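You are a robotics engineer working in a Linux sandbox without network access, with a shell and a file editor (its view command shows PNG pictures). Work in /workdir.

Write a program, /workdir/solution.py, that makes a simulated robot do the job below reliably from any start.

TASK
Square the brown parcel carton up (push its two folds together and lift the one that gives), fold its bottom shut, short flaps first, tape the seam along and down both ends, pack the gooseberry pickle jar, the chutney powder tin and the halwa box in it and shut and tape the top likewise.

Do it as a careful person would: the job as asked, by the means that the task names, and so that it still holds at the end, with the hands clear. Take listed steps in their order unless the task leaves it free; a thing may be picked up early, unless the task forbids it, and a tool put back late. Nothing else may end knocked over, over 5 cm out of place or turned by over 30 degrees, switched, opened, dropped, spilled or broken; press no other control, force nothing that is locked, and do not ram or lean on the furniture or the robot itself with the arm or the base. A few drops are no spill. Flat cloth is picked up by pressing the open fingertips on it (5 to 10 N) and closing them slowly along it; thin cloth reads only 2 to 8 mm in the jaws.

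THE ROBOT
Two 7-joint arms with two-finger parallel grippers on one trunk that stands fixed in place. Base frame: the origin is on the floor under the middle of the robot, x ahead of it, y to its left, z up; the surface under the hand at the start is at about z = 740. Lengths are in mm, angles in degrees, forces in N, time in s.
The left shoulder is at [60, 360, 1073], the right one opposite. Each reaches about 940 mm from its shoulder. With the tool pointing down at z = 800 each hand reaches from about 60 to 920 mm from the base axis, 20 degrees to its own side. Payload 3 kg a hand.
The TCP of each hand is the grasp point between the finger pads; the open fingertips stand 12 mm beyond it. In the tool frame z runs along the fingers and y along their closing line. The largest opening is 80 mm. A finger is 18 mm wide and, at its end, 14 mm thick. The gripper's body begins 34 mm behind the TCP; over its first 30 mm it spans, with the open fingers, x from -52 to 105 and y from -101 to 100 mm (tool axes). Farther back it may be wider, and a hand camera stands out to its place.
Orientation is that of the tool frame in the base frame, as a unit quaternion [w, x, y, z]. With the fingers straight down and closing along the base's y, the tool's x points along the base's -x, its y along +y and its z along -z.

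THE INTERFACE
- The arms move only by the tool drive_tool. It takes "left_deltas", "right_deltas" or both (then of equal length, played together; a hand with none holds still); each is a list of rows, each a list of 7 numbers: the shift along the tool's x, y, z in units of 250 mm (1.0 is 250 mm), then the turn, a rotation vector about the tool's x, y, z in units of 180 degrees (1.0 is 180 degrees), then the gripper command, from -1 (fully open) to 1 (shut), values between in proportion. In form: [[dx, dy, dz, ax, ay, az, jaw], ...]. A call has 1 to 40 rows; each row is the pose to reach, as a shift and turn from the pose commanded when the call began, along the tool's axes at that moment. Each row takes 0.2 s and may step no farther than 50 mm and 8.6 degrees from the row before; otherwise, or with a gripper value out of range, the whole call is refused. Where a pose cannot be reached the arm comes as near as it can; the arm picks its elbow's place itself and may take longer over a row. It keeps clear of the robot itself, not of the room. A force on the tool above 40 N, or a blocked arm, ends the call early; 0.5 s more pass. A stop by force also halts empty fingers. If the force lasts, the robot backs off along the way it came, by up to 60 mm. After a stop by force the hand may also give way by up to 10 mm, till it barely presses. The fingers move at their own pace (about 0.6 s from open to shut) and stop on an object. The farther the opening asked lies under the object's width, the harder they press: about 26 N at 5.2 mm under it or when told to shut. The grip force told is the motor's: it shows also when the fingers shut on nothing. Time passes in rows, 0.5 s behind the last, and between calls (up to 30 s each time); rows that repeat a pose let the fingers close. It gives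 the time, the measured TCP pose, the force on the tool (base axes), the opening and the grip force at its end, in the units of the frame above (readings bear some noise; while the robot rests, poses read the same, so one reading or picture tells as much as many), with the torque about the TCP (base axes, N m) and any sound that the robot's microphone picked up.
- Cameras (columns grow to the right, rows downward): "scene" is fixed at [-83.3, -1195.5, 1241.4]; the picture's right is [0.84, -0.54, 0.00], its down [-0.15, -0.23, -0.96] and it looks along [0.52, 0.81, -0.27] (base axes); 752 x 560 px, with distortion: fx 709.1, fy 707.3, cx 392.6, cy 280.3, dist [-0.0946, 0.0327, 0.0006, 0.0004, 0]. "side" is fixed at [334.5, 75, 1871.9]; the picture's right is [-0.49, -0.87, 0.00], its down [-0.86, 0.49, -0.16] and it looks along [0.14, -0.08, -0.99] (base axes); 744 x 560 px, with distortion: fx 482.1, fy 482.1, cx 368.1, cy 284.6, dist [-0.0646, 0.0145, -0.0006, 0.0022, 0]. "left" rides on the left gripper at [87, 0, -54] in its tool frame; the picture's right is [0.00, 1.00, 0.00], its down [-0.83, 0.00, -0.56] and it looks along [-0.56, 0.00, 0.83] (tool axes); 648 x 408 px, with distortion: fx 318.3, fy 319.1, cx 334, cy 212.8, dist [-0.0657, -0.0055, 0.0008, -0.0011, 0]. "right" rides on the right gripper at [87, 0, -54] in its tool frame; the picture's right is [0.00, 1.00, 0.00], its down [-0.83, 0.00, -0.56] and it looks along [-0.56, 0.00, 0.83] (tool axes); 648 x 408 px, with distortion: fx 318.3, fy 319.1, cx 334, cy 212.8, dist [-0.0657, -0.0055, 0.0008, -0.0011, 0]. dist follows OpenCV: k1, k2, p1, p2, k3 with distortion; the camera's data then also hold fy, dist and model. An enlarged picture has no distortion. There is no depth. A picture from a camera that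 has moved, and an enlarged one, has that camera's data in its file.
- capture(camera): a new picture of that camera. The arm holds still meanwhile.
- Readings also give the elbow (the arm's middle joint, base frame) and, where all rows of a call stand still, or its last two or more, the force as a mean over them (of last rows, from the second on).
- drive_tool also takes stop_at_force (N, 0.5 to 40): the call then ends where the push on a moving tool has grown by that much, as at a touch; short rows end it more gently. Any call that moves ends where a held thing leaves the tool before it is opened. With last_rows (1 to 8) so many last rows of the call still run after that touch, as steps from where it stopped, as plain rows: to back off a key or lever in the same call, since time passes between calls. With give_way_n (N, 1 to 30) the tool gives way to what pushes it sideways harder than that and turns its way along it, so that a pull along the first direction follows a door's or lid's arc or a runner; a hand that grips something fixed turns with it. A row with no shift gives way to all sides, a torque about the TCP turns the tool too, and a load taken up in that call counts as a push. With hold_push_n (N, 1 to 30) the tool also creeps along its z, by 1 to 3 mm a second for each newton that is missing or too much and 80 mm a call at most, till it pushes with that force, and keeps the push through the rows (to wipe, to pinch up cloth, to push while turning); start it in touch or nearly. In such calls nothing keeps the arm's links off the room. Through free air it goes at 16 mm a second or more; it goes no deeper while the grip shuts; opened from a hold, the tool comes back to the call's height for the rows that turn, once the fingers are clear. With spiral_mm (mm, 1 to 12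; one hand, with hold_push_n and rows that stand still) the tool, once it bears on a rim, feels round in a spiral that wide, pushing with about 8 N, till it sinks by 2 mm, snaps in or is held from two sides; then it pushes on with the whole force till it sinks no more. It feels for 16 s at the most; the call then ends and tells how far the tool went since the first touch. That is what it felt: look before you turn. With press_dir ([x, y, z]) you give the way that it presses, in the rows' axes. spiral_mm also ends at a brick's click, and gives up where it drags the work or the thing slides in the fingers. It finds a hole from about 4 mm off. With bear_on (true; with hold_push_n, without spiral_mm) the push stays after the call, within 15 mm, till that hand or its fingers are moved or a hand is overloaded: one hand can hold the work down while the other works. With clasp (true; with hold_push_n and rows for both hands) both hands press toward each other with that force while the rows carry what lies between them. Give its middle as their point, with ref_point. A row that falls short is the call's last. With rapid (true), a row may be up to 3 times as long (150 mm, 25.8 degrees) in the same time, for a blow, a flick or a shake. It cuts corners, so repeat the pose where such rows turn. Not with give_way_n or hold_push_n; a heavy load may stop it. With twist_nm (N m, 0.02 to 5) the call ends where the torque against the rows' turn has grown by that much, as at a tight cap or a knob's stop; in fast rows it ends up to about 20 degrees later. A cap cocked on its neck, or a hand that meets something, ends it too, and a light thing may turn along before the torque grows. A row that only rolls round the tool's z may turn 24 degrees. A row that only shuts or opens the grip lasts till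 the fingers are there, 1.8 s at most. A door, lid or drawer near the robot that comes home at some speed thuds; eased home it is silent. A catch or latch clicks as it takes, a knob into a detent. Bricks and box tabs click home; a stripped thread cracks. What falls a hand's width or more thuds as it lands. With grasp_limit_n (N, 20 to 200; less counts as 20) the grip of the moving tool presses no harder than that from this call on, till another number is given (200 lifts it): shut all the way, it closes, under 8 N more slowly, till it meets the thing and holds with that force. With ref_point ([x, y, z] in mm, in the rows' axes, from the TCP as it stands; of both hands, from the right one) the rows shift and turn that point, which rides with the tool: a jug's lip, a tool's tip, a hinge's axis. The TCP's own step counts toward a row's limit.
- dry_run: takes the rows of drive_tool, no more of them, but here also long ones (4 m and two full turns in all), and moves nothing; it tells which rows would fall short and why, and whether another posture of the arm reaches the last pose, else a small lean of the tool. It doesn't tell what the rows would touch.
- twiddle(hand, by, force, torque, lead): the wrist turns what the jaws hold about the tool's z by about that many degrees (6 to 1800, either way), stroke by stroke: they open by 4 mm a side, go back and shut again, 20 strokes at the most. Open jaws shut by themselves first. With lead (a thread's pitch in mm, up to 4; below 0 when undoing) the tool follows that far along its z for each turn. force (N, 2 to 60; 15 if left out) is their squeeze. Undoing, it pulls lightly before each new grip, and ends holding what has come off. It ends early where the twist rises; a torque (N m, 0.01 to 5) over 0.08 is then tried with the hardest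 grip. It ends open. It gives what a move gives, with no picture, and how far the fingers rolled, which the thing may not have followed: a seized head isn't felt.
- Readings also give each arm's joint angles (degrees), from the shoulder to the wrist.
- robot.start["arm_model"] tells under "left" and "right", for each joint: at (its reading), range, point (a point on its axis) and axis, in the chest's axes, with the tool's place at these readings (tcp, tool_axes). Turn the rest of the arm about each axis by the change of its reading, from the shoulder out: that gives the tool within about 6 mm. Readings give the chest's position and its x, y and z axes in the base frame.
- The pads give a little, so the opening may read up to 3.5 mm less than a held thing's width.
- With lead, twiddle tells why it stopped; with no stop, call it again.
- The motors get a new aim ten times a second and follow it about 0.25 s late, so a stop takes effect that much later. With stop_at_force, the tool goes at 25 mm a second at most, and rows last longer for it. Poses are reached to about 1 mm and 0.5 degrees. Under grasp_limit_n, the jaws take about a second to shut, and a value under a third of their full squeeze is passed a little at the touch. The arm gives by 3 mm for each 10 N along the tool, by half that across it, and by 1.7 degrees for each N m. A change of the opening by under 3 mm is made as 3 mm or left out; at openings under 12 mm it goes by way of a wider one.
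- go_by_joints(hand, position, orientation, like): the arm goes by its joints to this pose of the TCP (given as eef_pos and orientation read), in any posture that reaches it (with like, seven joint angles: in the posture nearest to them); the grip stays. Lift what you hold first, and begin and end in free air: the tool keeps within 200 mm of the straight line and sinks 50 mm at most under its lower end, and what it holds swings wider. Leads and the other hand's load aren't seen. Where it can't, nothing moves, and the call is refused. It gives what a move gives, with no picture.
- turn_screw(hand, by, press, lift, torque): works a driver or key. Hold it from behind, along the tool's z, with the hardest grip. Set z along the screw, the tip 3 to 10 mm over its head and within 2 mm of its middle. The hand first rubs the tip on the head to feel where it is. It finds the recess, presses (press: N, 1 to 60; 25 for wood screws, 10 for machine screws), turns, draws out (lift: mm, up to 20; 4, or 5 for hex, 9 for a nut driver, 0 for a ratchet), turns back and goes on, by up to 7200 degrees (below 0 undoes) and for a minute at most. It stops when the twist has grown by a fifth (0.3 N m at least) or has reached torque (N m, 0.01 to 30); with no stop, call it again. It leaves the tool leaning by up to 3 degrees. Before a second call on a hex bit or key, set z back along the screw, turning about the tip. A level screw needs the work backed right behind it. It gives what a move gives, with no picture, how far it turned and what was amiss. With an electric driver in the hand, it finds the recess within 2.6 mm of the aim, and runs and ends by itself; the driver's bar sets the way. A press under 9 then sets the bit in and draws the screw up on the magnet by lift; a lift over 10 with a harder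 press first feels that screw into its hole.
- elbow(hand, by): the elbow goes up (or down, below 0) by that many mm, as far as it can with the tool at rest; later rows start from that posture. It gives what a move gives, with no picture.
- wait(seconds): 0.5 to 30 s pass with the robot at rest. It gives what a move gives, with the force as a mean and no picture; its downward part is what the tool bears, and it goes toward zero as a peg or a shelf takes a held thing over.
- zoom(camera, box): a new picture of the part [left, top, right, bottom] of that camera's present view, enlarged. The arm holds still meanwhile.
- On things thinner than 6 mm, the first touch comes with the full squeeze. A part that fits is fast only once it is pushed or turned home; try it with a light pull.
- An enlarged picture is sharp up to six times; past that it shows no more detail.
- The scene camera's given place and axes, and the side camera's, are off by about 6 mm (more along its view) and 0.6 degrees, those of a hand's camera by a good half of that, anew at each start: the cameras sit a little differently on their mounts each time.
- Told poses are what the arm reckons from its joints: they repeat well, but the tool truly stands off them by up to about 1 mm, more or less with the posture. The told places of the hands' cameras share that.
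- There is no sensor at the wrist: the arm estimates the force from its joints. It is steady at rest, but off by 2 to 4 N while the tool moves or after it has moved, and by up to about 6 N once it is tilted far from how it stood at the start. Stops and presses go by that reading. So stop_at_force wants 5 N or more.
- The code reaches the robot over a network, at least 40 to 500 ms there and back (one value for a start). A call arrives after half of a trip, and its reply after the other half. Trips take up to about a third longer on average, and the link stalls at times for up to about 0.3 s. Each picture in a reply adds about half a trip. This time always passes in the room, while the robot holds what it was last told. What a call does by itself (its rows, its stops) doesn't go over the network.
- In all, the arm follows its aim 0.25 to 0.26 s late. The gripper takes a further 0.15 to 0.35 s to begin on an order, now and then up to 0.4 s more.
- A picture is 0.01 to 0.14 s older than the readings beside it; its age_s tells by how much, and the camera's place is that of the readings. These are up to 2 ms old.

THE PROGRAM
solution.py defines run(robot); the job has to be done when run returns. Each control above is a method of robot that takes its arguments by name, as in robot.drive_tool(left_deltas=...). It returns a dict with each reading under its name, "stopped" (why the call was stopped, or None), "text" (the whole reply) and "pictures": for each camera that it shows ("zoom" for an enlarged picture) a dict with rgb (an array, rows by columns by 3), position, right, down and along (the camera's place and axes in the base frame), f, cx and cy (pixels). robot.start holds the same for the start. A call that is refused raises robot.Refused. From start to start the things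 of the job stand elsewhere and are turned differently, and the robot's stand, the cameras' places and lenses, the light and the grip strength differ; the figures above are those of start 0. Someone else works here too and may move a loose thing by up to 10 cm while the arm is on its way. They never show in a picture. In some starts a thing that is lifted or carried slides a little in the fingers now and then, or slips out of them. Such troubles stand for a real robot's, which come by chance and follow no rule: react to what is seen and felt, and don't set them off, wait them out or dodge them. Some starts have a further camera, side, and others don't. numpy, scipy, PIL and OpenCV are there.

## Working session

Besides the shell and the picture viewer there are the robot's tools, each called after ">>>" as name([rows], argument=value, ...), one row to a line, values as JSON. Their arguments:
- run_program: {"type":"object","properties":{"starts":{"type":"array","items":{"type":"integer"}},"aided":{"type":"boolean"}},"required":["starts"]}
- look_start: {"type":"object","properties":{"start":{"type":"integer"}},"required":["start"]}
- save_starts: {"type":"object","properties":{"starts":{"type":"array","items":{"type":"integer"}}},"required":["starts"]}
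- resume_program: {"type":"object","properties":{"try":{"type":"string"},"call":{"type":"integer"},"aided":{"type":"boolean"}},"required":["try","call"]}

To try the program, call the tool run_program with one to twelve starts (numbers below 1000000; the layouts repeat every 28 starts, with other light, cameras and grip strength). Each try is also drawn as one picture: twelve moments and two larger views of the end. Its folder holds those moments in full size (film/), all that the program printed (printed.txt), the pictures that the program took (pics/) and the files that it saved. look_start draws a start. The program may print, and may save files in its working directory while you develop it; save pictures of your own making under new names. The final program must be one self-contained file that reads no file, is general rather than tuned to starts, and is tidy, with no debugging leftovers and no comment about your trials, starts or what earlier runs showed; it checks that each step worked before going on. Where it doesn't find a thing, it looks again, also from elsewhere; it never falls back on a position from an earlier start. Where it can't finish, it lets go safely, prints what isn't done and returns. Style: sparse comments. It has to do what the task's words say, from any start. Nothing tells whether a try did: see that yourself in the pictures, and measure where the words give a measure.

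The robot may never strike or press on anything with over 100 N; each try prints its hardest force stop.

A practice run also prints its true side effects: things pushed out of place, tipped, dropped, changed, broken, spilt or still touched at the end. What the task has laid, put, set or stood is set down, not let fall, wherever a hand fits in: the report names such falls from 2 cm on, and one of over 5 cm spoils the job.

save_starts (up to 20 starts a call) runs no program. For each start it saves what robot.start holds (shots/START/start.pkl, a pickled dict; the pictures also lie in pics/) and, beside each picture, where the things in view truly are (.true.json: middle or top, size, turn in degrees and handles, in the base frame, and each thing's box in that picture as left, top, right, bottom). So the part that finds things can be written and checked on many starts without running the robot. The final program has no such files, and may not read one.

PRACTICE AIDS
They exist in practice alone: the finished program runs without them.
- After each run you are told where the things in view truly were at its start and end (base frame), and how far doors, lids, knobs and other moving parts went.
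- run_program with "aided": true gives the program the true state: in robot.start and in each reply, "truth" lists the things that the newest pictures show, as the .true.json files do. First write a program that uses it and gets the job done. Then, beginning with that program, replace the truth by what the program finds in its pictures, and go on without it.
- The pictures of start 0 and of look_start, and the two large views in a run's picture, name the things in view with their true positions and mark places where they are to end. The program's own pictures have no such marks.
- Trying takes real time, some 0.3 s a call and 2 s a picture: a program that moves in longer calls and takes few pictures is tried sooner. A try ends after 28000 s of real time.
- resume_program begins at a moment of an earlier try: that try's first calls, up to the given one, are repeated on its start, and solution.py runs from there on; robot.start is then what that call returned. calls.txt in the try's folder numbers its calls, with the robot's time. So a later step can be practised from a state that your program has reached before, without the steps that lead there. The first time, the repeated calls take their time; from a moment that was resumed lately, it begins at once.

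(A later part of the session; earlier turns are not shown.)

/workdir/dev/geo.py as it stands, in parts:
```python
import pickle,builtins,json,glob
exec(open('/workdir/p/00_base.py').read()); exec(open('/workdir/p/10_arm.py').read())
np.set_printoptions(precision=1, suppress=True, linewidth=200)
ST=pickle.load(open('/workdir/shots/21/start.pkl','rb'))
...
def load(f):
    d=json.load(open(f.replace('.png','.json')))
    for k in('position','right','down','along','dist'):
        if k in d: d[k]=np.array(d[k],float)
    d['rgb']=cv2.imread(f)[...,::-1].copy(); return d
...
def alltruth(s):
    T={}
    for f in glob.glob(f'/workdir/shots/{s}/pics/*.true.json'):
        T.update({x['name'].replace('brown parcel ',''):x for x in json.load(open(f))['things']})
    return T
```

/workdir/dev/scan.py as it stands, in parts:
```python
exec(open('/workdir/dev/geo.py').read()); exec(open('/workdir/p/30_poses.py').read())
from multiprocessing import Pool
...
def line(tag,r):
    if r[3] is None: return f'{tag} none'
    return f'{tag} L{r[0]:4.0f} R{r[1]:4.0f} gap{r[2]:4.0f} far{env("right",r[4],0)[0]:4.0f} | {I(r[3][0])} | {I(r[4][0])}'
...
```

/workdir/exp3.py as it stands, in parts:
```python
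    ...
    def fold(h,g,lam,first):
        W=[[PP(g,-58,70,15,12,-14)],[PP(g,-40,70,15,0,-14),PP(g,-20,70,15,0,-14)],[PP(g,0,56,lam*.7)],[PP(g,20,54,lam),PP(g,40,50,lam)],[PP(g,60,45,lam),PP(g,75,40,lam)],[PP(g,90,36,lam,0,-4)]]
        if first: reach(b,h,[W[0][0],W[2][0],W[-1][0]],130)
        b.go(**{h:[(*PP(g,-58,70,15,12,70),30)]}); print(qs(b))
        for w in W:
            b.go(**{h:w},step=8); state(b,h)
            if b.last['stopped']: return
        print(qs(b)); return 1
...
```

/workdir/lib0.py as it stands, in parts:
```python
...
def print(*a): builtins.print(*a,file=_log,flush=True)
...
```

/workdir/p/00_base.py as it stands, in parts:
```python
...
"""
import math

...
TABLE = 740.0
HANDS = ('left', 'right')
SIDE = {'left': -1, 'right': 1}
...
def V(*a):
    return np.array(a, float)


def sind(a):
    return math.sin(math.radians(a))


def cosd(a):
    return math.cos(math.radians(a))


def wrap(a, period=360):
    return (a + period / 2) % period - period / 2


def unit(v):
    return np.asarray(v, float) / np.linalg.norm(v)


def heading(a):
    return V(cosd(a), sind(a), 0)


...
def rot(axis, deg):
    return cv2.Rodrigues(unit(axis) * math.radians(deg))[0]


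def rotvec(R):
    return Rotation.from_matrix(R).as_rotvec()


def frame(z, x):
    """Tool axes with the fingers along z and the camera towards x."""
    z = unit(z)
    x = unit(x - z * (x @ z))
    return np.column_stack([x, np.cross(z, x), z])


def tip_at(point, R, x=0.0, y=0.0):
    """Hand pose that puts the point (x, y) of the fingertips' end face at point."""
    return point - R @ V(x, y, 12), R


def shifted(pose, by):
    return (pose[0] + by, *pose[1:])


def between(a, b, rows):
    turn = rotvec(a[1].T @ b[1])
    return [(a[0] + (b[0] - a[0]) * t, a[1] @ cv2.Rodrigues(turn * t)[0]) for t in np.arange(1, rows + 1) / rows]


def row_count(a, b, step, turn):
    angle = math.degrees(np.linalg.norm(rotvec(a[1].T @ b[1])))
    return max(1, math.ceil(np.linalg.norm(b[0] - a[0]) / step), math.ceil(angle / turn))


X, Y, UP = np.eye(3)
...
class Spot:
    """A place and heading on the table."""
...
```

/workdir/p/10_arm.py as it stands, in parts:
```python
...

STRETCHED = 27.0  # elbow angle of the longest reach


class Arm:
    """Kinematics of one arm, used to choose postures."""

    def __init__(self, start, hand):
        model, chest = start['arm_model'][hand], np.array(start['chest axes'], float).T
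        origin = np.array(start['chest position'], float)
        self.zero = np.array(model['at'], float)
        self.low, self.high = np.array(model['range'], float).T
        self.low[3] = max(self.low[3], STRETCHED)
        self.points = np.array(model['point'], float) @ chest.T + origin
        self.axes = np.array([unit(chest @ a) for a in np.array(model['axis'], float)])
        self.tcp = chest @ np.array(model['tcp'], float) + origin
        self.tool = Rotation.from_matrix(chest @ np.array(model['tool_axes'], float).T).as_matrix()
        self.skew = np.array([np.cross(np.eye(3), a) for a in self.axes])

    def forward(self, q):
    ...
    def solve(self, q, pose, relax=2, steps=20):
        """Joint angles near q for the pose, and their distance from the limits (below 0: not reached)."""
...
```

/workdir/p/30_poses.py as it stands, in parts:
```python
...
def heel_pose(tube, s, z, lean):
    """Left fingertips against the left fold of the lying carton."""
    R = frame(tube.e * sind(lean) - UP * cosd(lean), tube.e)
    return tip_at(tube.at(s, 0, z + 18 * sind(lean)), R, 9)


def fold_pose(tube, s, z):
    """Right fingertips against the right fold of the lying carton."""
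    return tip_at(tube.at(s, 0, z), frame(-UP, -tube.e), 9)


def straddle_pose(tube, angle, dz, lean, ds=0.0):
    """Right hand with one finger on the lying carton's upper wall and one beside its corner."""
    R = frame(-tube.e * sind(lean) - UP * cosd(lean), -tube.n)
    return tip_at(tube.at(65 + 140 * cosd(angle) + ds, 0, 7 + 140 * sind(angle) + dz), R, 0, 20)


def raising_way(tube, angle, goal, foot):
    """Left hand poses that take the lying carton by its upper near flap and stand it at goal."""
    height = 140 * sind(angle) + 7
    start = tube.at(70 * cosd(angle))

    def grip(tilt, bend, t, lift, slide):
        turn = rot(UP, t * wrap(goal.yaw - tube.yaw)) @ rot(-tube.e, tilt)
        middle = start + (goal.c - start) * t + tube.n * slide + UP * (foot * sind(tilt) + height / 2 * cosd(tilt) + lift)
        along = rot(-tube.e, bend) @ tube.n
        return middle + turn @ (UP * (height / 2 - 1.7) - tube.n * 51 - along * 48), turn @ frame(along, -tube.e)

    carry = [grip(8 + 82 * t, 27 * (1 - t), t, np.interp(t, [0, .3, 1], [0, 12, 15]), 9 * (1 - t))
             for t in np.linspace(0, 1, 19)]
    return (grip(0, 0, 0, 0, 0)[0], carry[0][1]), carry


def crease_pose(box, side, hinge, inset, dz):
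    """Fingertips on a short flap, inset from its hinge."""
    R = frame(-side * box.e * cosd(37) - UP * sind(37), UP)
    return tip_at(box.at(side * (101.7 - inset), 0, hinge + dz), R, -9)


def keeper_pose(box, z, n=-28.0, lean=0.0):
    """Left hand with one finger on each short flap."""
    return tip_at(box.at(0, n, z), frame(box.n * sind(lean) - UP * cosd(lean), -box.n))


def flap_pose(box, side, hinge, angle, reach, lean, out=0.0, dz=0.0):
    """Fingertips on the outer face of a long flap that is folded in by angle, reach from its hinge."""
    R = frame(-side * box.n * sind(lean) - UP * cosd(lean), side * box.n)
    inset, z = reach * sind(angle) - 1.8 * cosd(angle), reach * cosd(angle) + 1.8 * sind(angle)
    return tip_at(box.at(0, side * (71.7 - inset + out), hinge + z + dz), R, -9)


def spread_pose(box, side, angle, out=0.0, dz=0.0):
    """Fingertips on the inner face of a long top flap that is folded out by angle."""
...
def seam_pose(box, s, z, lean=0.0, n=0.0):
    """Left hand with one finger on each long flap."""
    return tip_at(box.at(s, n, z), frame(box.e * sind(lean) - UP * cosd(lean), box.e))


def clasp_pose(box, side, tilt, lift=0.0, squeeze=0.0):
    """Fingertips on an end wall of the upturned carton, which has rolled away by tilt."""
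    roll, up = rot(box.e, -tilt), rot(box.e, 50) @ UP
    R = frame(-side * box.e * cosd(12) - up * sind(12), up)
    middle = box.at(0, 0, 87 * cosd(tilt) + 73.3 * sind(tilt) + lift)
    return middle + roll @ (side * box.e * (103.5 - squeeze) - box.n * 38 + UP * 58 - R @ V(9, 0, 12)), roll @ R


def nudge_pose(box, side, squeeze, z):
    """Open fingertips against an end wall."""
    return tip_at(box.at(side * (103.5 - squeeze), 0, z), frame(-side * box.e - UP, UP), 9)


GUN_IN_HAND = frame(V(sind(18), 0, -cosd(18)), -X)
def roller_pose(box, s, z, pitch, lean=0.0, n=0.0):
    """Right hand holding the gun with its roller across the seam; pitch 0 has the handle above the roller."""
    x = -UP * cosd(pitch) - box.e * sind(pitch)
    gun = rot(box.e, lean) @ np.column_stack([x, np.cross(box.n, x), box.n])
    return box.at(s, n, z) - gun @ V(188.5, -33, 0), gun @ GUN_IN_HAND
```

```bash
cd /workdir; for r in 028 029 032 033; do echo "=== $r"; awk '/^def run\(robot\)/{f=1} f' runs/${r}_start21/solution.py | grep -v "b=Bot" | cut -c1-260; grep -v "^(array\|^qL\|^plan\|^joints" runs/${r}_start21/log.txt | cut -c1-150  | head -22; done
```

```text
=== 028
def run(robot):
    T=crease_short(b,c,e,168)
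    if T:
        c,e,n,th=ufit(T)
        b.go(left=[(b.cmd['left'][0]+V(0,120,0),)])
        press_short(b,c,e,n,168)
[ 474.4 -103.9  740. ] [-0.4 -0.9 -0. ] [ 0.9 -0.4 -0. ] 71.8
(0, 32) FL [1.5 7.4 4.4] FR [-1.9 -4.8  4. ] [417.0, -62.0, 861.0] -117.0 90 bb=0 bt=0 bw=99 fb=0 ft=1 lb=16 lt=0 lw=81 rb=15 rt=-0 rw=81 
(17, 22) FL [ 1.3  7.5 10.2] FR [-1.4 -4.2  8.8] [416.0, -63.0, 861.0] -118.0 90 bb=-2 bt=0 bw=97 fb=-2 ft=1 lb=39 lt=0 lw=83 rb=39 rt=-0 rw=83 
(17, 5) FL [-0.7  4.3 29.2] FR [ 1.8 -0.6 26.2] [416.0, -63.0, 861.0] -118.0 90 bb=-6 bt=0 bw=97 fb=-6 ft=1 lb=57 lt=0 lw=83 rb=55 rt=-0 rw=83 
(17, -7) FL [2.  6.2 5.5] FR [-0.9 -0.4  6.2] [417.0, -68.0, 861.0] -117.0 90 bb=-1 bt=-1 bw=94 fb=-1 ft=1 lb=57 lt=0 lw=86 rb=51 rt=-0 rw=86 stopped 
=== 029
def run(robot):
    def P(g,s,z):
        inw=-g*e; R=frame(inw*cosd(p)-UP*sind(p),UP)
        return c+g*e*(101.7-s)+UP*(zh+z)-R@V(-9,0,12),R
    for W in((17,30),(-5,45),(17,20),(18,10),(18,3),(18,-3),(18,10),(18,25),(-5,45)):
        b.go(**{h:[(*P(g,*W),0)] for h,g in G.items()},step=5); state(b,W)
        if b.last['stopped']: break
    b.go(**{h:[(b.cmd[h][0]+UP*80+g*e*150,)] for h,g in G.items()}); state(b,'rest')
    zoom_at(b,'side',c+UP*200,150)
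(17, 30) FL [-0.5  2.7  0.4] FR [-1.3  0.4 -0.3] [415.0, -72.0, 861.0] -118.0 90 bb=-1 bt=-0 bw=90 fb=-1 ft=0 lb=37 lt=0 lw=90 rb=36 rt=-0 rw=90 
(-5, 45) FL [0.3 2.2 0.8] FR [-1.4  1.3 -0.4] [415.0, -71.0, 861.0] -118.0 90 bb=-1 bt=-0 bw=90 fb=-1 ft=0 lb=30 lt=0 lw=90 rb=26 rt=-0 rw=90 
(17, 20) FL [0.3 4.5 5. ] FR [-3.3 -0.9  6.5] [416.0, -71.0, 861.0] -118.0 90 bb=-1 bt=0 bw=90 fb=-1 ft=0 lb=48 lt=0 lw=90 rb=43 rt=-0 rw=90 
(18, 10) FL [-0.6  1.  13.1] FR [-2.6  2.2 13.2] [416.0, -71.0, 861.0] -118.0 90 bb=-1 bt=0 bw=90 fb=-1 ft=-0 lb=67 lt=0 lw=90 rb=65 rt=-0 rw=90 
(18, 3) FL [1.  2.9 9. ] FR [-1.6  0.4  9.4] [416.0, -71.0, 861.0] -118.0 90 bb=-1 bt=0 bw=90 fb=-1 ft=0 lb=84 lt=0 lw=90 rb=85 rt=-0 rw=90 
(18, -3) FL [-0.6  0.3  8.8] FR [-0.7  3.1 10. ] [416.0, -71.0, 861.0] -118.0 90 bb=-1 bt=0 bw=90 fb=-1 ft=0 lb=100 lt=0 lw=90 rb=104 rt=-0 rw=90 
(18, 10) FL [0.4 4.3 1.5] FR [-1.7 -1.8 -1.4] [416.0, -71.0, 861.0] -118.0 90 bb=-1 bt=0 bw=90 fb=-1 ft=0 lb=72 lt=0 lw=90 rb=71 rt=-0 rw=90 
(18, 25) FL [-0.2  2.1  1.5] FR [ 1.3  1.  -2.5] [415.0, -72.0, 861.0] -117.0 90 bb=-1 bt=0 bw=90 fb=-1 ft=0 lb=50 lt=0 lw=90 rb=52 rt=-0 rw=90 
(-5, 45) FL [ 0.4  1.1 -0.1] FR [ 0.   3.1 -2.3] [415.0, -72.0, 861.0] -117.0 90 bb=-1 bt=0 bw=90 fb=-1 ft=0 lb=50 lt=0 lw=90 rb=52 rt=-0 rw=90 
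rest FL [2.  1.4 0. ] FR [-0.6  1.2 -0.5] [415.0, -72.0, 861.0] -117.0 90 bb=-1 bw=90 fb=-1 lb=50 lt=0 lw=90 rb=52 rt=-0 rw=90 
=== 032
def run(robot):
    b.go(right=[(b.cmd['right'][0]+V(60,-150,30),)])
    R=frame(-UP,-n); P=lambda s,z:(c-n*28+e*s+UP*(zh+z+12),R)
    reach(b,'left',[P(0,85),P(0,-30)],30)
    b.go(left=[(*P(0,85),80)]); b.go(left=[P(0,-12)],step=15); state(b,'hold')
    r=fold_long(b,'right',c,n,-1,42,1)
    if not r: return
    b.go(left=[P(0,130)]); state(b,'left up')
    r2=fold_long(b,'left',c,n,1,50,-1)
    if not r2: return
    b.go(right=[r[0](30,50),r[0](-60,120)],left=[r2[0](30,50),r2[0](-60,120)],step=15); state(b,'rest')
    zoom_at(b,'side',c+UP*200,150)
[ 478.9 -104.6  740. ] [-0.5 -0.9 -0. ] [ 0.9 -0.5 -0. ]
hold FL [-1.9  0.4  8.4] FR [-1.9  1.1 -1.7] [423.0, -60.0, 861.0] -118.0 90 bb=-1 bt=1 bw=93 fb=-1 ft=-0 lb=100 lt=0 lw=87 rb=106 rt=0 rw=87 
[-1.4 74.3] FL [-2.9 -1.2  6.8] FR [ 1.2  1.3 -1.1] [423.0, -60.0, 861.0] -118.0 90 bb=-1 bt=1 bw=93 fb=-1 ft=0 lb=101 lt=0 lw=87 rb=108 rt=0 rw=87 
[13.7 68.2] FL [-3.6 -0.4  6.8] FR [ 2.5 -1.7  8.7] [423.0, -60.0, 861.0] -118.0 90 bb=11 bt=0 bw=93 fb=-1 ft=0 lb=101 lt=0 lw=87 rb=108 rt=0 rw=87 
[29.1 58.4] FL [-3.5 -0.6  6.6] FR [ 2.1 -0.6  7.9] [423.0, -60.0, 861.0] -118.0 90 bb=27 bt=0 bw=93 fb=-1 ft=0 lb=101 lt=0 lw=87 rb=108 rt=0 rw=87 
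SHORT t: 159.4
left_eef_pos: [453.4, -92.7, 910.5]
left_orientation: [0.001, 0.234, 0.972, -0.001]
left_ft_force: [-3.3, -0.4, 6.5]
left_torque: [-0.37, -0.08, 0.04]
left_grip_width: 80.2
left_grasp_force: 0.0
left_joint angles: [-8.3, 40.5, 63.0, 113.4, -44.8, 54.9, 50.4]
left_elbow: [302.1, 321.0, 1289.1]
right_eef_pos: [521.1, -125.0, 973.4]
right_orientation: [-0.396, 0.215, 0.887, 0.102]
right_ft_f
[42.  41.7] FL [-3.3 -0.4  6.5] FR [0.9 0.7 6. ] [423.0, -60.0, 861.0] -118.0 90 bb=36 bt=0 bw=93 fb=-1 ft=0 lb=101 lt=0 lw=87 rb=108 rt=0 rw=87 short
=== 033
def run(robot):
    b.go(right=[(b.cmd['right'][0]+V(60,-150,30),)],left=[(b.cmd['left'][0]+UP*80,None,80)])
    R=frame(-UP,-n); P=lambda s,z:(c-n*28+e*s+UP*(zh+z+12),R)
    reach(b,'left',[P(0,85),P(0,-30)],100); state(b,'reach')
    b.go(left=[(*P(0,85),80)]); b.go(left=[P(0,30)],step=15); state(b,'30'); b.go(left=[P(0,-12)],step=15); state(b,'hold')
    r=fold_long(b,'right',c,n,-1,42,-1)
    if not r: return
    b.go(left=[P(0,190)]); state(b,'left up')
    r2=fold_long(b,'left',c,n,1,50,-1)
    if not r2: return
    b.go(right=[r[0](30,50),r[0](-60,120)],left=[r2[0](30,50),r2[0](-60,120)],step=15); state(b,'rest')
    zoom_at(b,'side',c+UP*200,150)
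[ 478.9 -104.6  740. ] [-0.5 -0.9 -0. ] [ 0.9 -0.5 -0. ]
reach FL [ 0.4 -0.7 -0.8] FR [-3.8  2.4 -1.3] [415.0, -72.0, 861.0] -117.0 90 bb=-1 bt=0 bw=90 fb=-1 ft=0 lb=50 lt=0 lw=90 rb=52 rt=-0 rw=90 
30 FL [ 1.2 -0.3  2.7] FR [-3.4  2.7 -1. ] [421.0, -64.0, 861.0] -118.0 90 bb=-1 bt=0 bw=92 fb=-1 ft=0 lb=66 lt=-0 lw=88 rb=63 rt=0 rw=88 
hold FL [-1.3 -2.1  9.8] FR [-2.8  1.6 -1.4] [424.0, -59.0, 861.0] -119.0 90 bb=-1 bt=1 bw=93 fb=-1 ft=0 lb=100 lt=-0 lw=87 rb=106 rt=0 rw=87 
[-1.4 74.3] FL [-1.   2.2  7.3] FR [ 0.6  0.3 -1.4] [424.0, -59.0, 861.0] -119.0 90 bb=-1 bt=0 bw=93 fb=-1 ft=0 lb=101 lt=-0 lw=87 rb=108 rt=0 rw=87 
[13.7 68.2] FL [-1.6  2.7  7. ] FR [1.1 0.7 9.4] [423.0, -59.0, 861.0] -119.0 90 bb=10 bt=0 bw=93 fb=-1 ft=1 lb=101 lt=-0 lw=87 rb=108 rt=0 rw=87 
[29.1 58.4] FL [-2.2  2.9  6.9] FR [ 1.2 -0.8  7.2] [423.0, -59.0, 861.0] -119.0 90 bb=27 bt=0 bw=93 fb=-1 ft=1 lb=101 lt=-0 lw=87 rb=108 rt=0 rw=87 
[42.  41.7] FL [-2.6  2.5  6.2] FR [ 1.9 -0.7 11.6] [423.0, -59.0, 861.0] -119.0 90 bb=44 bt=-0 bw=93 fb=-1 ft=1 lb=101 lt=-0 lw=87 rb=108 rt=0 rw=87 
[38.  21.7] FL [-2.3  1.   3.3] FR [-0.5  1.1  7.9] [430.0, -62.0, 861.0] -119.0 90 bb=69 bt=6 bw=93 fb=-1 ft=-2 lb=101 lt=-0 lw=87 rb=109 rt=0 rw=87 
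[34.   2.7] FL [-1.9  1.8  4. ] FR [-1.6  0.8 10.5] [430.0, -63.0, 861.0] -119.0 90 bb=91 bt=6 bw=93 fb=-1 ft=-2 lb=101 lt=-0 lw=87 rb=109 rt=0 rw=87 
SHORT t: 166.8
left_eef_pos: [452.6, -90.8, 935.3]
left_orientation: [0.001, 0.235, 0.972, 0.001]
left_ft_force: [0.2, 1.3, -1.4]
left_torque: [-0.14, -0.03, -0.01]
left_grip_width: 80.2
left_grasp_force: 0.1
left_joint angles: [-9.2, 36.7, 64.1, 113.5, -40.5, 55.9, 47.8]
left_elbow: [287.2, 321.9, 1305.0]
left hand out of reach, approached as far as the arm can: row 1 (row 1: the arm would meet the oth
left up FL [ 0.2  1.3 -1.4] FR [-1.2  1.2 11.9] [428.0, -61.0, 861.0] -119.0 90 bb=90 bt=4 bw=93 fb=-1 ft=0 lb=90 lt=-0 lw=87 rb=90 rt=0 rw=87 short l
[-0.8 73.7] FL [-4.1  3.   0.7] FR [ 3.1  0.  14.4] [404.0, -47.0, 861.0] -123.0 90 bb=64 bt=-6 bw=90 fb=15 ft=1 lb=88 lt=-0 lw=90 rb=88 rt=0 rw=90 
```

>>> save_starts(starts=[49])

```text
shots/49: start.pkl, pics/000_scene.true.json, pics/000_right.true.json, pics/000_left.true.json, pics/000_side.true.json
```

```bash
cd /workdir; head -8 runs/057_start21/calls.txt; tail -3 runs/057_start21/calls.txt; python3 - <<'E'
exec(open('dev/geo.py').read())
st=pickle.load(open('shots/49/start.pkl','rb'))
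print({k:v for k,v in st.items() if k not in('pictures','arm_model','text')})
T=alltruth(49); print(T['carton'],T['carton left wall']['now'])
print([ (alltruth(s).get('carton left wall',{}).get('now'),alltruth(s)['carton']['foot_top_z'][0]) for s in range(28) if 'carton' in alltruth(s)])
print(ST['arm_model']['left']['range'])
print([ (s,pickle.load(open(f'shots/{s}/start.pkl','rb'))['left_eef_pos'],pickle.load(open(f'shots/{s}/start.pkl','rb'))['right_eef_pos']) for s in range(0,28,3)])
E
ls runs/048_start21/pics | head -30
```

```text
1 0.1 s capture
2 3.8 s drive_tool
3 5.3 s drive_tool
4 6.7 s drive_tool
5 6.8 s capture
6 8.7 s drive_tool
7 8.8 s capture
8 11.6 s drive_tool
431 506.9 s drive_tool
432 507.7 s drive_tool
433 507.8 s capture
{'stopped': None, 't': 0.0, 'left_eef_pos': [574.9, 337.1, 1062.6], 'left_orientation': [-0.001, -0.002, 1.0, -0.001], 'left_ft_force': [0.0, 0.0, 0.0], 'left_torque': [0.0, 0.0, 0.0], 'left_grip_width': 80.1, 'left_grasp_force': 0.1, 'left_joint angles': [-0.3, -4.8, 2.7, 125.5, 0.4, 59.4, 2.5], 'left_elbow': [115.2, 356.2, 1394.9], 'right_eef_pos': [686.7, -127.1, 1039.7], 'right_orientation': [0.0, 0.0, 1.0, 0.0], 'right_ft_force': [0.0, 0.0, 0.0], 'right_torque': [0.0, 0.0, 0.0], 'right_grip_width': 80.1, 'right_grasp_force': 0.0, 'right_joint angles': [16.8, 22.6, 4.3, 92.4, -1.8, 65.1, 21.4], 'right_elbow': [247.0, -297.0, 1332.9], 'chest position': [0.0, -0.0, 1073.1], 'chest axes': [[1.0, 0.0, 0.0], [0.0, 1.0, 0.0], [0.0, 0.0, 1.0]]}
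{'name': 'brown parcel carton', 'centre': [490.0, -10.0, 742.0], 'size': [200.0, 101.0, 4.0], 'yaw': -90.0, 'tilt': 0, 'foot_top_z': [740.0, 743.0], 'box': [84, -24, 125, 67]} 2.0
[(None, 740.0), (2.0, 740.0), (2.0, 740.0), (2.0, 740.0), (2.0, 740.0), (2.0, 740.0), (2.0, 740.0), (2.0, 740.0), (2.0, 740.0), (2.0, 740.0), (2.0, 740.0), (2.0, 740.0), (2.0, 740.0), (2.0, 740.0), (2.0, 740.0), (2.0, 740.0), (2.0, 740.0), (2.0, 740.0), (2.0, 740.0), (2.0, 740.0), (2.0, 740.0), (2.0, 740.0), (2.0, 740.0), (2.0, 740.0), (2.0, 740.0), (2.0, 740.0), (2.0, 740.0)]
[[-164.0, 164.0], [-99.0, 99.0], [-164.0, 164.0], [6.0, 174.0], [-164.0, 164.0], [-33.0, 179.0], [-209.0, 119.0]]
[(0, [418.5, 338.6, 989.7], [590.8, -165.8, 1003.6]), (3, [610.8, 131.9, 1063.8], [500.3, -357.3, 1036.2]), (6, [592.7, 167.2, 1007.8], [455.1, -266.1, 1040.1]), (9, [526.8, 270.1, 1088.1], [479.1, -211.4, 1044.7]), (12, [671.5, 138.5, 1098.6], [490.3, -319.5, 1049.7]), (15, [462.1, 250.7, 1056.1], [526.3, -117.5, 1065.9]), (18, [636.7, 205.1, 998.5], [636.8, -208.1, 1016.6]), (21, [477.3, 356.4, 1022.7], [478.8, -76.6, 1003.8]), (24, [553.3, 164.8, 1063.1], [492.0, -247.5, 1065.6]), (27, [553.6, 300.2, 1064.5], [610.2, -177.9, 1093.4])]
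295_zoom.json
295_zoom.png
296_right.json
296_right.png
297_left.json
297_left.png
298_zoom.json
298_zoom.png
301_right.json
301_right.png
303_right.json
303_right.png
304_scene.json
304_scene.png
305_zoom.json
305_zoom.png
307_right.json
307_right.png
309_right.json
309_right.png
310_zoom.json
310_zoom.png
312_right.json
312_right.png
314_right.json
314_right.png
316_right.json
316_right.png
318_right.json
318_right.png
```

```bash
cd /workdir; python3 - <<'E'
s=open('p/10_arm.py').read()
s=s.replace('''STRETCHED = 27.0  # elbow angle of the longest reach
''','''STRETCHED = 27.0  # elbow angle of the longest reach

# Solids are modelled as rows of spheres (x, y, z, radius).
HAND = np.array([(0, y, z, 9) for y in (-32, 0, 32) for z in (3, -12, -27)]
                + [(0, y, z, 22) for y in np.linspace(-80, 80, 7) for z in (-55, -80)]
                + [(-36, 0, -66, 19), (89, 0, -69, 21), (62, 0, -82, 10), (45, 0, -95, 10)]
                + [(0, 0, z, 46) for z in (-125, -160, -210, -245)], float)
GUN = np.array([(-83, 28, -27, 55), (-130, -8, -42, 30), (-179, -33, -58, 20), (60, 0, 20, 16), (90, 0, 29, 16)], float)


def placed(solid, pose):
    return np.column_stack([solid[:, :3] @ pose[1].T + pose[0], solid[:, 3]])


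def gap(a, b):
    return float((np.linalg.norm(a[:, None, :3] - b[None, :, :3], axis=2) - a[:, None, 3] - b[None, :, 3]).min())
''')
s=s.replace("        self.zero = np.array(model['at'], float)\n","        self.side, self.zero = SIDE[hand], np.array(model['at'], float)\n")
s+='''
    def body(self, q):
        """Spheres around the links and, after these, around the hand."""
        p, R, points, axes = self.forward(q)
        shoulder, elbow, wrist = points[0], points[3], points[4]
        upper, fore, across = unit(points[2] - shoulder), axes[4] * np.sign(axes[4] @ (wrist - elbow)), axes[5] * self.side
        links = ([(*(shoulder - UP * k), 65) for k in (0, 100, 200)] + [(*(shoulder + axes[1] * k), 58) for k in (-75, 75)]
                 + [(*(shoulder + upper * k), 58) for k in (110, 170, 230)] + [(*(elbow + axes[3] * k), 55) for k in (-58, 0, 58)]
                 + [(*(wrist - fore * k + across * out), r) for k, out, r in (
                     (320, 0, 54), (265, 0, 54), (220, 0, 54), (180, 50, 42), (140, 80, 28), (100, 88, 28), (55, 95, 28),
                     (0, 30, 50), (0, 82, 50), (0, -5, 45))])
        return np.vstack([links, placed(HAND, (p, R))])
'''
open('p/10_arm.py','w').write(s)
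E
cat > p/15_ground.py <<'E'


# ---------------------------------------------------------------- table map

def rectangle(spot, s, n):
    return np.array([spot.at(a, b) for a, b in ((s[0], n[0]), (s[1], n[0]), (s[1], n[1]), (s[0], n[1]))])


def circle(middle, radius):
    return np.array([middle + radius * heading(a) for a in range(0, 360, 15)])


def dotted(outline, z=0.0):
    """Points along a closed outline, as spheres without a radius."""
    points = np.vstack([np.linspace(a, b, 2 + int(np.linalg.norm(b - a) / 20)) for a, b in zip(outline, np.roll(outline, 1, 0))])
    return np.column_stack([points + UP * z, np.zeros(len(points))])


def gun_outlines(spot):
    head = np.vstack([circle(spot.at(40, 10), 53), circle(spot.at(141, -50), 13), spot.at(-21, -30), spot.at(150, -10)])
    return [cv2.convexHull(head[:, :2].astype(np.float32))[:, 0], rectangle(spot, (-153, -21), (-30, -5))]


class Ground:
    """Map of the table top and of what stands on it."""
    CELL, CORNER, SHAPE = 4.0, V(100, -900), (260, 400)

    def __init__(self):
        self.things, self.table = {}, None

    def points(self):
        cells = np.stack(np.indices(self.SHAPE), -1)
        return np.dstack([self.CORNER + cells * self.CELL, np.full(self.SHAPE, TABLE)])

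    def look_up(self, field, points):
        cells = np.clip(np.rint((points[:, :2] - self.CORNER) / self.CELL).astype(int), 0, np.array(self.SHAPE) - 1)
        return field[cells[:, 0], cells[:, 1]]

    def fill(self, outlines):
        mask = np.zeros(self.SHAPE, np.uint8)
        for outline in outlines:
            cells = (outline[:, :2] - self.CORNER) / self.CELL
            cv2.fillPoly(mask, [np.rint(cells[:, ::-1] * 16).astype(np.int32)], 1, shift=4)
        return mask > 0

    def distance(self, mask):
        """Distance of each cell from the masked area, negative within it."""
        outside, inside = (cv2.distanceTransform(m.astype(np.uint8), cv2.DIST_L2, 5) for m in (~mask, mask))
        return np.minimum(outside - inside, 500) * self.CELL

    def mark(self, name, top, outlines):
        self.things[name] = top, self.distance(self.fill(outlines))

    def clearance(self, solid, ignore=()):
        least = 1000.0
        for name, (top, field) in self.things.items():
            if name not in ignore:
                aside, above = self.look_up(field, solid), solid[:, 2] - TABLE - top
                apart = np.where((aside > 0) & (above > 0), np.hypot(aside, above), np.maximum(aside, above))
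                least = min(least, float((apart - solid[:, 3]).min()))
        return least

    def support(self, points):
        """How far the points lie within the table's edges."""
        return float(-self.look_up(self.table, points).max())
E
cat > p/20_rig.py <<'E'


# ---------------------------------------------------------------- motion

class Blocked(Failed):
    """A move ended early."""


def key(left=None, right=None, step=45, turn=8):
    """One waypoint of a way; a hand without a pose holds still. step and turn set the speed."""
    return {'left': left, 'right': right, 'step': step, 'turn': turn}


def pair(pose_of, step=45, turn=8):
    return key(pose_of(-1), pose_of(1), step, turn)


def jaws(pose, opening):
    return pose[0], pose[1], opening


def tracks(way):
    """The poses of each hand that the way uses, in step with each other and closely spaced."""
    poses = {h: [k[h] for k in way] for h in HANDS if any(k[h] for k in way)}
    for own in poses.values():
        for i, pose in enumerate(own):
            own[i] = pose or (own[i - 1] if i else next(p for p in own if p))
    out = {h: own[:1] for h, own in poses.items()}
    for i in range(1, len(way)):
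        rows = max(row_count(own[i - 1], own[i], 50, 15) for own in poses.values())
        for h, own in poses.items():
            out[h] += between(own[i - 1], own[i], rows)
    return out


class Rig:
    """The robot, driven by hand poses in the base frame."""

    def __init__(self, robot, ground):
        self.robot, self.reply, self.ground = robot, robot.start, ground
        self.arms = {h: Arm(robot.start, h) for h in HANDS}
        self.aim = {h: jaws(self.pose(h), 80) for h in HANDS}
        self.load = dict.fromkeys(HANDS)
        self.heard = ''

    def pose(self, hand):
        w, x, y, z = self.reply[hand + '_orientation']
        return V(*self.reply[hand + '_eef_pos']), Rotation.from_quat([x, y, z, w]).as_matrix()

    def joints(self, hand):
        return V(*self.reply[hand + '_joint angles'])

    def opening(self, hand):
        return self.reply[hand + '_grip_width']

    def force(self, hand):
        return V(*self.reply[hand + '_ft_force'])

    def send(self, control, **arguments):
        try:
            self.reply = getattr(self.robot, control)(**arguments)
        except self.robot.Refused as refusal:
            raise Blocked(str(refusal)) from None
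        self.heard += ' '.join(line for line in self.reply['text'].split('\n') if line.startswith('heard'))

    def resume(self, hands):
        for h in hands:
            self.aim[h] = jaws(self.pose(h), self.aim[h][2])

    def follow(self, way, **options):
        """Drive along the way. Returns False if stop_at_force ended it."""
        rows = {h: [] for h in HANDS if any(k[h] for k in way)}
        at = {h: self.aim[h] for h in rows}
        for k in way:
            to = {h: (*k[h], at[h][2])[:3] if k[h] else at[h] for h in rows}
            count = max(row_count(at[h], to[h], k['step'], k['turn']) for h in rows)
            for h in rows:
                rows[h] += [jaws(pose, to[h][2]) for pose in between(at[h], to[h], count)]
            at = to
        total = len(next(iter(rows.values())))
        return all(self.drive({h: own[i:i + 40] for h, own in rows.items()}, options) for i in range(0, total, 40))

    def drive(self, rows, options):
        deltas = {}
        for h, own in rows.items():
            origin, axes, _ = self.aim[h]
            deltas[h + '_deltas'] = [[*(axes.T @ (p - origin) / 250).tolist(), *(rotvec(axes.T @ R) / math.pi).tolist(), 1 - w / 40]
                                     for p, R, w in own]
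        self.send('drive_tool', **deltas, **options)
        self.aim.update({h: own[-1] for h, own in rows.items()})
        why = self.reply['stopped']
        if not why and 'out of reach' in self.reply['text']:
            why = 'a pose is out of reach'
        if not why:
            return True
        self.resume(rows)
        if 'stop_at_force' in options and 'limit' not in why and 'force' in why:
            return False
        raise Blocked(why)

    def jump(self, hand, pose, posture):
        x, y, z, w = Rotation.from_matrix(pose[1]).as_quat().tolist()
        self.send('go_by_joints', hand=hand, position=pose[0].tolist(), orientation=[w, x, y, z], like=posture.tolist())
        self.resume([hand])
        if self.reply['stopped']:
            raise Blocked(self.reply['stopped'])

    def solid(self, hand, q):
        body = self.arms[hand].body(q)
        if self.load[hand] is None:
            return body
        return np.vstack([body, placed(self.load[hand], self.arms[hand].forward(q))])

    def postures(self, hand, track):
        """Ways for the arm to follow the track, best first: (worth, postures, whether it needs a change of posture)."""
        arm, now = self.arms[hand], self.joints(hand)
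        lead, lead_margin = arm.follow(now, [self.pose(hand), track[0]])
        starts, middle = [(lead[-1], False)] * (lead_margin > 3), len(track) // 2
        seeds = V(0, 10, 40, 120, 0, 70, -40) + np.random.default_rng(1).normal(size=(16, 7)) * V(40, 35, 40, 20, 70, 25, 80)
        for seed in seeds:
            q, margin = arm.solve(np.clip(seed, arm.low, arm.high), track[middle], relax=25, steps=40)
            if margin > 0:
                q = arm.follow(q, track[middle::-1])[0][-1]
                if all(abs(q - other).max() > 12 for other, _ in starts):
                    starts.append((q, True))
        found = []
        for q, change in starts:
            qs, margin = arm.follow(q, track)
            links = np.vstack([arm.body(q)[11:-len(HAND)] for q in qs])
            room = min(self.ground.clearance(links), (links[:, 2] - links[:, 3]).min() - TABLE - 30)
            found.append((min(margin, room / 3, 22) - 6 * change - 0.004 * abs(q - now).sum(), qs, change))
        return sorted(found, key=lambda f: -f[0])[:5]

    def plan(self, way):
        """The best postures for the way, with the arms clear of each other: (worth, track, postures, change) by hand."""
        track, choices = tracks(way), []
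        for h in HANDS:
            if h in track:
                choices.append([(worth, [self.solid(h, q) for q in qs], qs[0], change)
                                for worth, qs, change in self.postures(h, track[h])])
            else:
                choices.append([(30, itertools.repeat(self.solid(h, self.joints(h))), None, False)])

        def worth(both):
            apart = min(gap(a, b) for a, b in zip(both[0][1], both[1][1]))
            return min(both[0][0], both[1][0], (apart - 25) / 2) + 0.1 * (both[0][0] + both[1][0])

        best = max(itertools.product(*choices), key=worth, default=None)
        if best is None:
            raise Blocked('no posture reaches the work')
        return worth(best), {h: choice[2] for h, choice in zip(HANDS, best) if choice[3]}

    def enter(self, way, spot):
        """Bring the hands to the way's start, by way of high poses on their own sides of the spot."""
        first = {h: own[0] for h, own in tracks(way).items()}
        outer = {}
        for h, (p, R, *_) in first.items():
            y = spot.c[1] - SIDE[h] * max(190, SIDE[h] * (spot.c[1] - p[1]))
            outer[h] = V(p[0], y, max(p[2], TABLE + (350 if self.load[h] is None else 430))), R
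        changes = self.plan([key(**outer)] + way)[1]
        for h, posture in changes.items():
            self.change_posture(h, outer[h], posture)
        self.follow([key(**outer), key(**{h: next(k[h] for k in way if k[h]) for h in first})])

    def change_posture(self, hand, pose, posture):
        other, now = HANDS[hand == 'left'], self.joints(hand)
        swept = np.vstack([self.solid(hand, now + (posture - now) * t) for t in np.linspace(0, 1, 15)])
        if gap(swept, self.solid(other, self.joints(other))) < 50:
            p, R, _ = self.aim[other]
            self.follow([key(**{other: (V(420, -SIDE[other] * 480, max(p[2], TABLE + 400)), R)})])
        self.jump(hand, pose, posture)
E
cat > p/35_ways.py <<'E'


# ---------------------------------------------------------------- ways

def dragging_way(route):
    """The right fingertips press on the flat carton and slide it along the route."""
    def on(spot, z):
        return jaws(tip_at(spot.at(70, 0, z), frame(-UP, -spot.n)), 80)

    return ([key(right=on(route[0], 120)), key(right=on(route[0], 22)), key(right=on(route[0], 4), step=6)]
            + [key(right=on(spot, 4), step=14, turn=3) for spot in route[1:]] + [key(right=on(route[-1], 120))])


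def opening_way(tube):
    """Both hands push the folds together and the right one lifts its fold."""
    def lifted(angle, shift):
        squeeze, lean = np.interp(angle, [8, 20], [6, 4]), np.clip(angle - 30, 8, 50)
        level = angle - math.degrees(18 * (sind(lean) - sind(8)) / 200)
        return key(heel_pose(tube, shift + squeeze - 100, np.interp(angle, [12, 30], [0, 1.5]), lean),
                   fold_pose(tube, shift - squeeze + 100 + 140 * cosd(level), 140 * sind(level) + np.interp(level, [2, 30, 90], [3, 4.5, 3])))

    def beside(out, left, right, step):
        return key(jaws(heel_pose(tube, -100 - out, left, 8), 50), jaws(fold_pose(tube, 240 + out, right), 50), step)

    way = [beside(12, 120, 120, 45), beside(12, 18, 18, 45), beside(12, 0, 6.5, 7), beside(1, 0, 6.5, 6), beside(-6, 0, 8, 2.5)]
    way += [lifted(a, np.interp(a, [30, 70], [0, 60])) for a in np.linspace(4, 88, 35)]
    way += [lifted(a, 60) for a in np.linspace(85, 42, 13)]
    left, right = shifted(way[-1]['left'], -20 * tube.e), shifted(way[-1]['right'], 25 * tube.e)
    return way + [key(left, right, 9), key(shifted(left, UP * 250), shifted(right, UP * 170))]


def bending_way(tube, angle):
    """The right hand takes the raised corner on past square, so that the folds lose their set."""
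    way = [key(jaws(heel_pose(tube, -115, 140, 15), 50), jaws(straddle_pose(tube, angle, 80, 20, 12), 40)),
           key(heel_pose(tube, -115, 8, 15), straddle_pose(tube, angle, 15, 20, 12)),
           key(heel_pose(tube, -104, 1.5, 15), straddle_pose(tube, angle, 4, 20, 12), 7)]
    for a in np.linspace(angle, 84, 20):
        moved = tube.moved(np.interp(a, [angle + 8, 84], [0, 75]))
        way.append(key(heel_pose(moved, -101, 1.5, np.clip(a - 28, 15, 50)),
                       straddle_pose(moved, a, np.interp(a, [angle, 78, 84], [4, 3, 2]), 20)))
    heel = way[-1]['left']
    way += [key(right=straddle_pose(moved, 86, -1, 20)), key(right=straddle_pose(moved, 88, -4, 20))]
    way += [key(shifted(heel, tube.e * s + UP * z)) for s, z in ((-30, 10), (-60, 220), (-260, 260))]
    way += [key(right=straddle_pose(moved, a, np.interp(a, [90, 120], [-4, -2]), np.interp(a, [90, 110], [20, 0])))
            for a in np.linspace(91, 131, 15)]
    way += [key(right=straddle_pose(moved, a, np.interp(a, [60, 105, 120], [3, -3, -2]), 0)) for a in np.linspace(128, 60, 21)]
    return way + [key(right=straddle_pose(moved, 60, 150, 0))]


def standing_way(tube, angle, goal, foot):
    """The left hand takes the lying carton by its upper near flap and stands it at goal: (approach, carry, retreat)."""
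    height, start = 140 * sind(angle) + 7, tube.at(70 * cosd(angle))

    def grip(tilt, bend, t, lift, slide):
        turn = rot(UP, t * wrap(goal.yaw - tube.yaw)) @ rot(-tube.e, tilt)
        middle = start + (goal.c - start) * t + tube.n * slide + UP * (foot * sind(tilt) + height / 2 * cosd(tilt) + lift)
        along = rot(-tube.e, bend) @ tube.n
        return middle + turn @ (UP * (height / 2 - 1.7) - tube.n * 51 - along * 48), turn @ frame(along, -tube.e)

    carry = [grip(8 + 82 * t, 27 * (1 - t), t, np.interp(t, [0, .3, 1], [0, 12, 15]), 9 * (1 - t)) for t in np.linspace(0, 1, 19)]
    around = grip(0, 0, 0, 0, 0)[0], carry[0][1]
    before, down = shifted(around, UP * 5 - tube.n * 55), shifted(carry[-1], -15 * UP)
    return ([key(jaws(shifted(before, UP * 130), 80)), key(before), key(around, step=20), key(jaws(around, 40)),
             key(jaws(carry[0], 30), step=8), key(jaws(carry[0], 0))],
            [key(pose, step=25) for pose in carry[1:]] + [key(down, step=4)],
            [key(jaws(down, 40)), key(shifted(down, UP * 90), step=30)])


def crease_key(box, hinge, inset, dz, step=45):
    return pair(lambda side: jaws(crease_pose(box, side, hinge, inset, dz), 0), step)


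def creasing_way(box, hinge, depth):
    """Both hands fold the short flaps in: (approach, press, retreat)."""
    return ([crease_key(box, hinge, *at) for at in ((-70, 120), (-45, 35), (-15, 35, 15), (0, 32, 7), (17, 22, 7))],
            [crease_key(box, hinge, 17, depth, 5)],
            [crease_key(box, hinge, *at) for at in ((17, 30, 12), (-5, 45, 15), (-70, 120))])


def folding_way(box, hinge, spread):
    """The left hand keeps the short flaps down while the right folds the far flap, then folds the near one."""
    def push(side, lean):
        def at(angle, reach, lean, out=0, dz=0):
            return jaws(flap_pose(box, side, hinge + 4, angle, reach, lean, out, dz), 30)

        if spread:
            before = [at(-75, 70, 15, 14, 130), at(-75, 70, 15, 14, -14), at(-50, 70, 15, 0, -14), at(-20, 70, 15, 0, -14)]
        else:
            before = [at(0, 56, 0.7 * lean, 30, 70), at(0, 56, 0.7 * lean, 22)]
        stroke = [at(0, 56, 0.7 * lean), at(20, 54, lean), at(40, 50, lean), at(60, 45, lean), at(75, 40, lean), at(90, 36, lean, 0, -4)]
        return before[:2], before[2:] + stroke, [at(60, 45, lean), at(40, 45, lean, 20, 90)]

    def keeper(z, n=-28):
        return jaws(keeper_pose(box, hinge + z, n, 6), 80)

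    far, near = push(1, 40), push(-1, 35)
    way = [key(keeper(110), far[0][0]), key(keeper(48)), key(keeper(-8), step=12), key(right=far[0][1])]
    way += [key(right=pose, step=9, turn=4) for pose in far[1]]
    way += [key(keeper(40), step=20), key(keeper(95, -45))] + [key(pose) for pose in near[0]]
    way += [key(pose, step=9, turn=4) for pose in near[1]]
    return way + [key(near[2][0], far[2][0], 12), key(near[2][1], far[2][1], 30)]


def gun_pose(gun, lift=0.0, tilt=18):
    return gun.at(-45, -17.5, 29 + lift), frame(gun.e * sind(tilt) - UP * cosd(tilt), -gun.e)


def taping_way(box, top):
    """The left hand holds the flaps while the gun rolls up one end, along the seam and down the other, in stages."""
    def roller(s, z, pitch, n=0):
        return roller_pose(box, s, top + z, pitch, 0, n)

    def holder(s, z, n=0):
        return jaws(seam_pose(box, s, top + z, 12 * (s < 0), n), 48)

    passing = 150 - top
    return {
        'ready': [key(holder(70, 150, -230), roller(150, passing + 60, 30, -170)), key(right=roller(-135, passing, 10, -140)),
                  key(right=roller(-140, passing, 10)), key(right=roller(-130, -42, 10)),
                  key(holder(70, 80, -60)), key(holder(70, 55), step=25), key(holder(70, -4), step=10)],
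        'up': [key(right=roller(-96, -42, 10), step=30), key(right=roller(-96, -6, 10), step=5)],
        'over': [key(right=roller(-108, 3, 10), step=6), key(right=roller(-98, 9, 8), step=5), key(right=roller(-70, 8, 8), step=6),
                 key(holder(70, 18), step=12), key(holder(70, 28, -110), step=30), key(holder(-20, 50, -180)),
                 key(right=roller(20, 9, 12), step=8), key(right=roller(75, 9, 25), step=8), key(right=roller(95, 10, 45), step=6, turn=5),
                 key(holder(-70, 25, -130)), key(holder(-70, 15), step=30), key(holder(-70, -5), step=5)],
        'down': [key(right=roller(107, 7, 58), step=5, turn=5), key(right=roller(114, -2, 72), step=5, turn=5),
                 key(right=roller(113, -10, 85), step=5, turn=5), key(right=roller(112, -42, 85), step=5)],
        'cut': [key(right=roller(128, -42, 80), step=8), key(right=roller(165, -40, 40), step=12, turn=6),
                key(right=roller(250, -35, 15), step=12, turn=6)],
        'clear': [key(holder(-70, 40), step=20), key(holder(-70, 200, -120), roller(250, passing + 60, 15))],
    }


def turning_way(box, goal):
    """Both hands turn the upturned carton to goal, clasp its ends and roll it onto its far side."""
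    def along(t):
        return Spot(*(box.c + (goal.c - box.c) * t)[:2], box.yaw + wrap(goal.yaw - box.yaw) * t)

    def clasp(tilt, lift, squeeze, step=8):
        return pair(lambda side: jaws(clasp_pose(goal, side, tilt, lift, squeeze), 26), step, 5 if step < 20 else 8)

    def nudge(t, squeeze, z, step):
        return pair(lambda side: jaws(nudge_pose(along(t), side, squeeze, z), 70), step, 3)

    way = [nudge(0, -35, 270, 45), nudge(0, -20, 150, 45)] + [nudge(t, 0, 150, 9) for t in np.linspace(0, 1, 5)] + [nudge(1, -15, 150, 9)]
    way += [clasp(0, 0, -20, 45), clasp(0, 0, -3), clasp(0, 0, 4, 3)] + [clasp(tilt, 12, 4) for tilt in np.linspace(0, 90, 13)]
    return way + [clasp(90, 0, 4, 5), clasp(90, 0, -25, 15), clasp(90, 200, -50, 45)]


def spreading_way(box):
    """Both hands bend the long top flaps outwards, out of the way of the packing."""
    def at(angle, out=0, dz=0, step=9):
        return pair(lambda side: jaws(spread_pose(box, side, angle, out, dz), 50), step)

    return ([at(0, 30, 90, 45), at(0, -18, 35, 45), at(0, -18, 15, 15), at(0, -8, 0, 15)]
            + [at(a) for a in (*range(0, 120, 10), 118, 100, 80, 60, 45)] + [at(45, 0, 130, 45)])


def item_pose(spot, z, lean):
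    """Left hand over an item, its camera towards spot.e and leaning that way."""
    return spot.at(0, 0, z), frame(-UP * cosd(lean) - spot.e * sind(lean), spot.e)


def perch_key(spot):
    """Both cameras look down at the spot, each from its own side."""
    return pair(lambda side: (spot.c + V(-83, -side * 181, 476), frame(-UP, -side * Y)))
E
sed -i 's/^import math$/import itertools\nimport math/' p/00_base.py
python3 - <<'E'
import re
s=open('/workdir/p/30_poses.py').read()
i=s.index('def raising_way'); j=s.index('def crease_pose')
s=s[:i]+s[j:]
open('/workdir/p/30_poses.py','w').write(s)
E
python3 - <<'E'
exec(open('/workdir/p/00_base.py').read());exec(open('/workdir/p/30_poses.py').read())
np.set_printoptions(precision=1, suppress=True)
for g in[(87,27.5,0),(140,-8,0),(188.5,-33,0),(-60,0,0),(-95,0,0)]: print(GUN_IN_HAND.T@V(*g))
E
```

```text
[-82.7  27.5  26.9]
[-133.1   -8.    43.3]
[-179.3  -33.    58.2]
[ 57.1   0.  -18.5]
[ 90.4   0.  -29.4]
```

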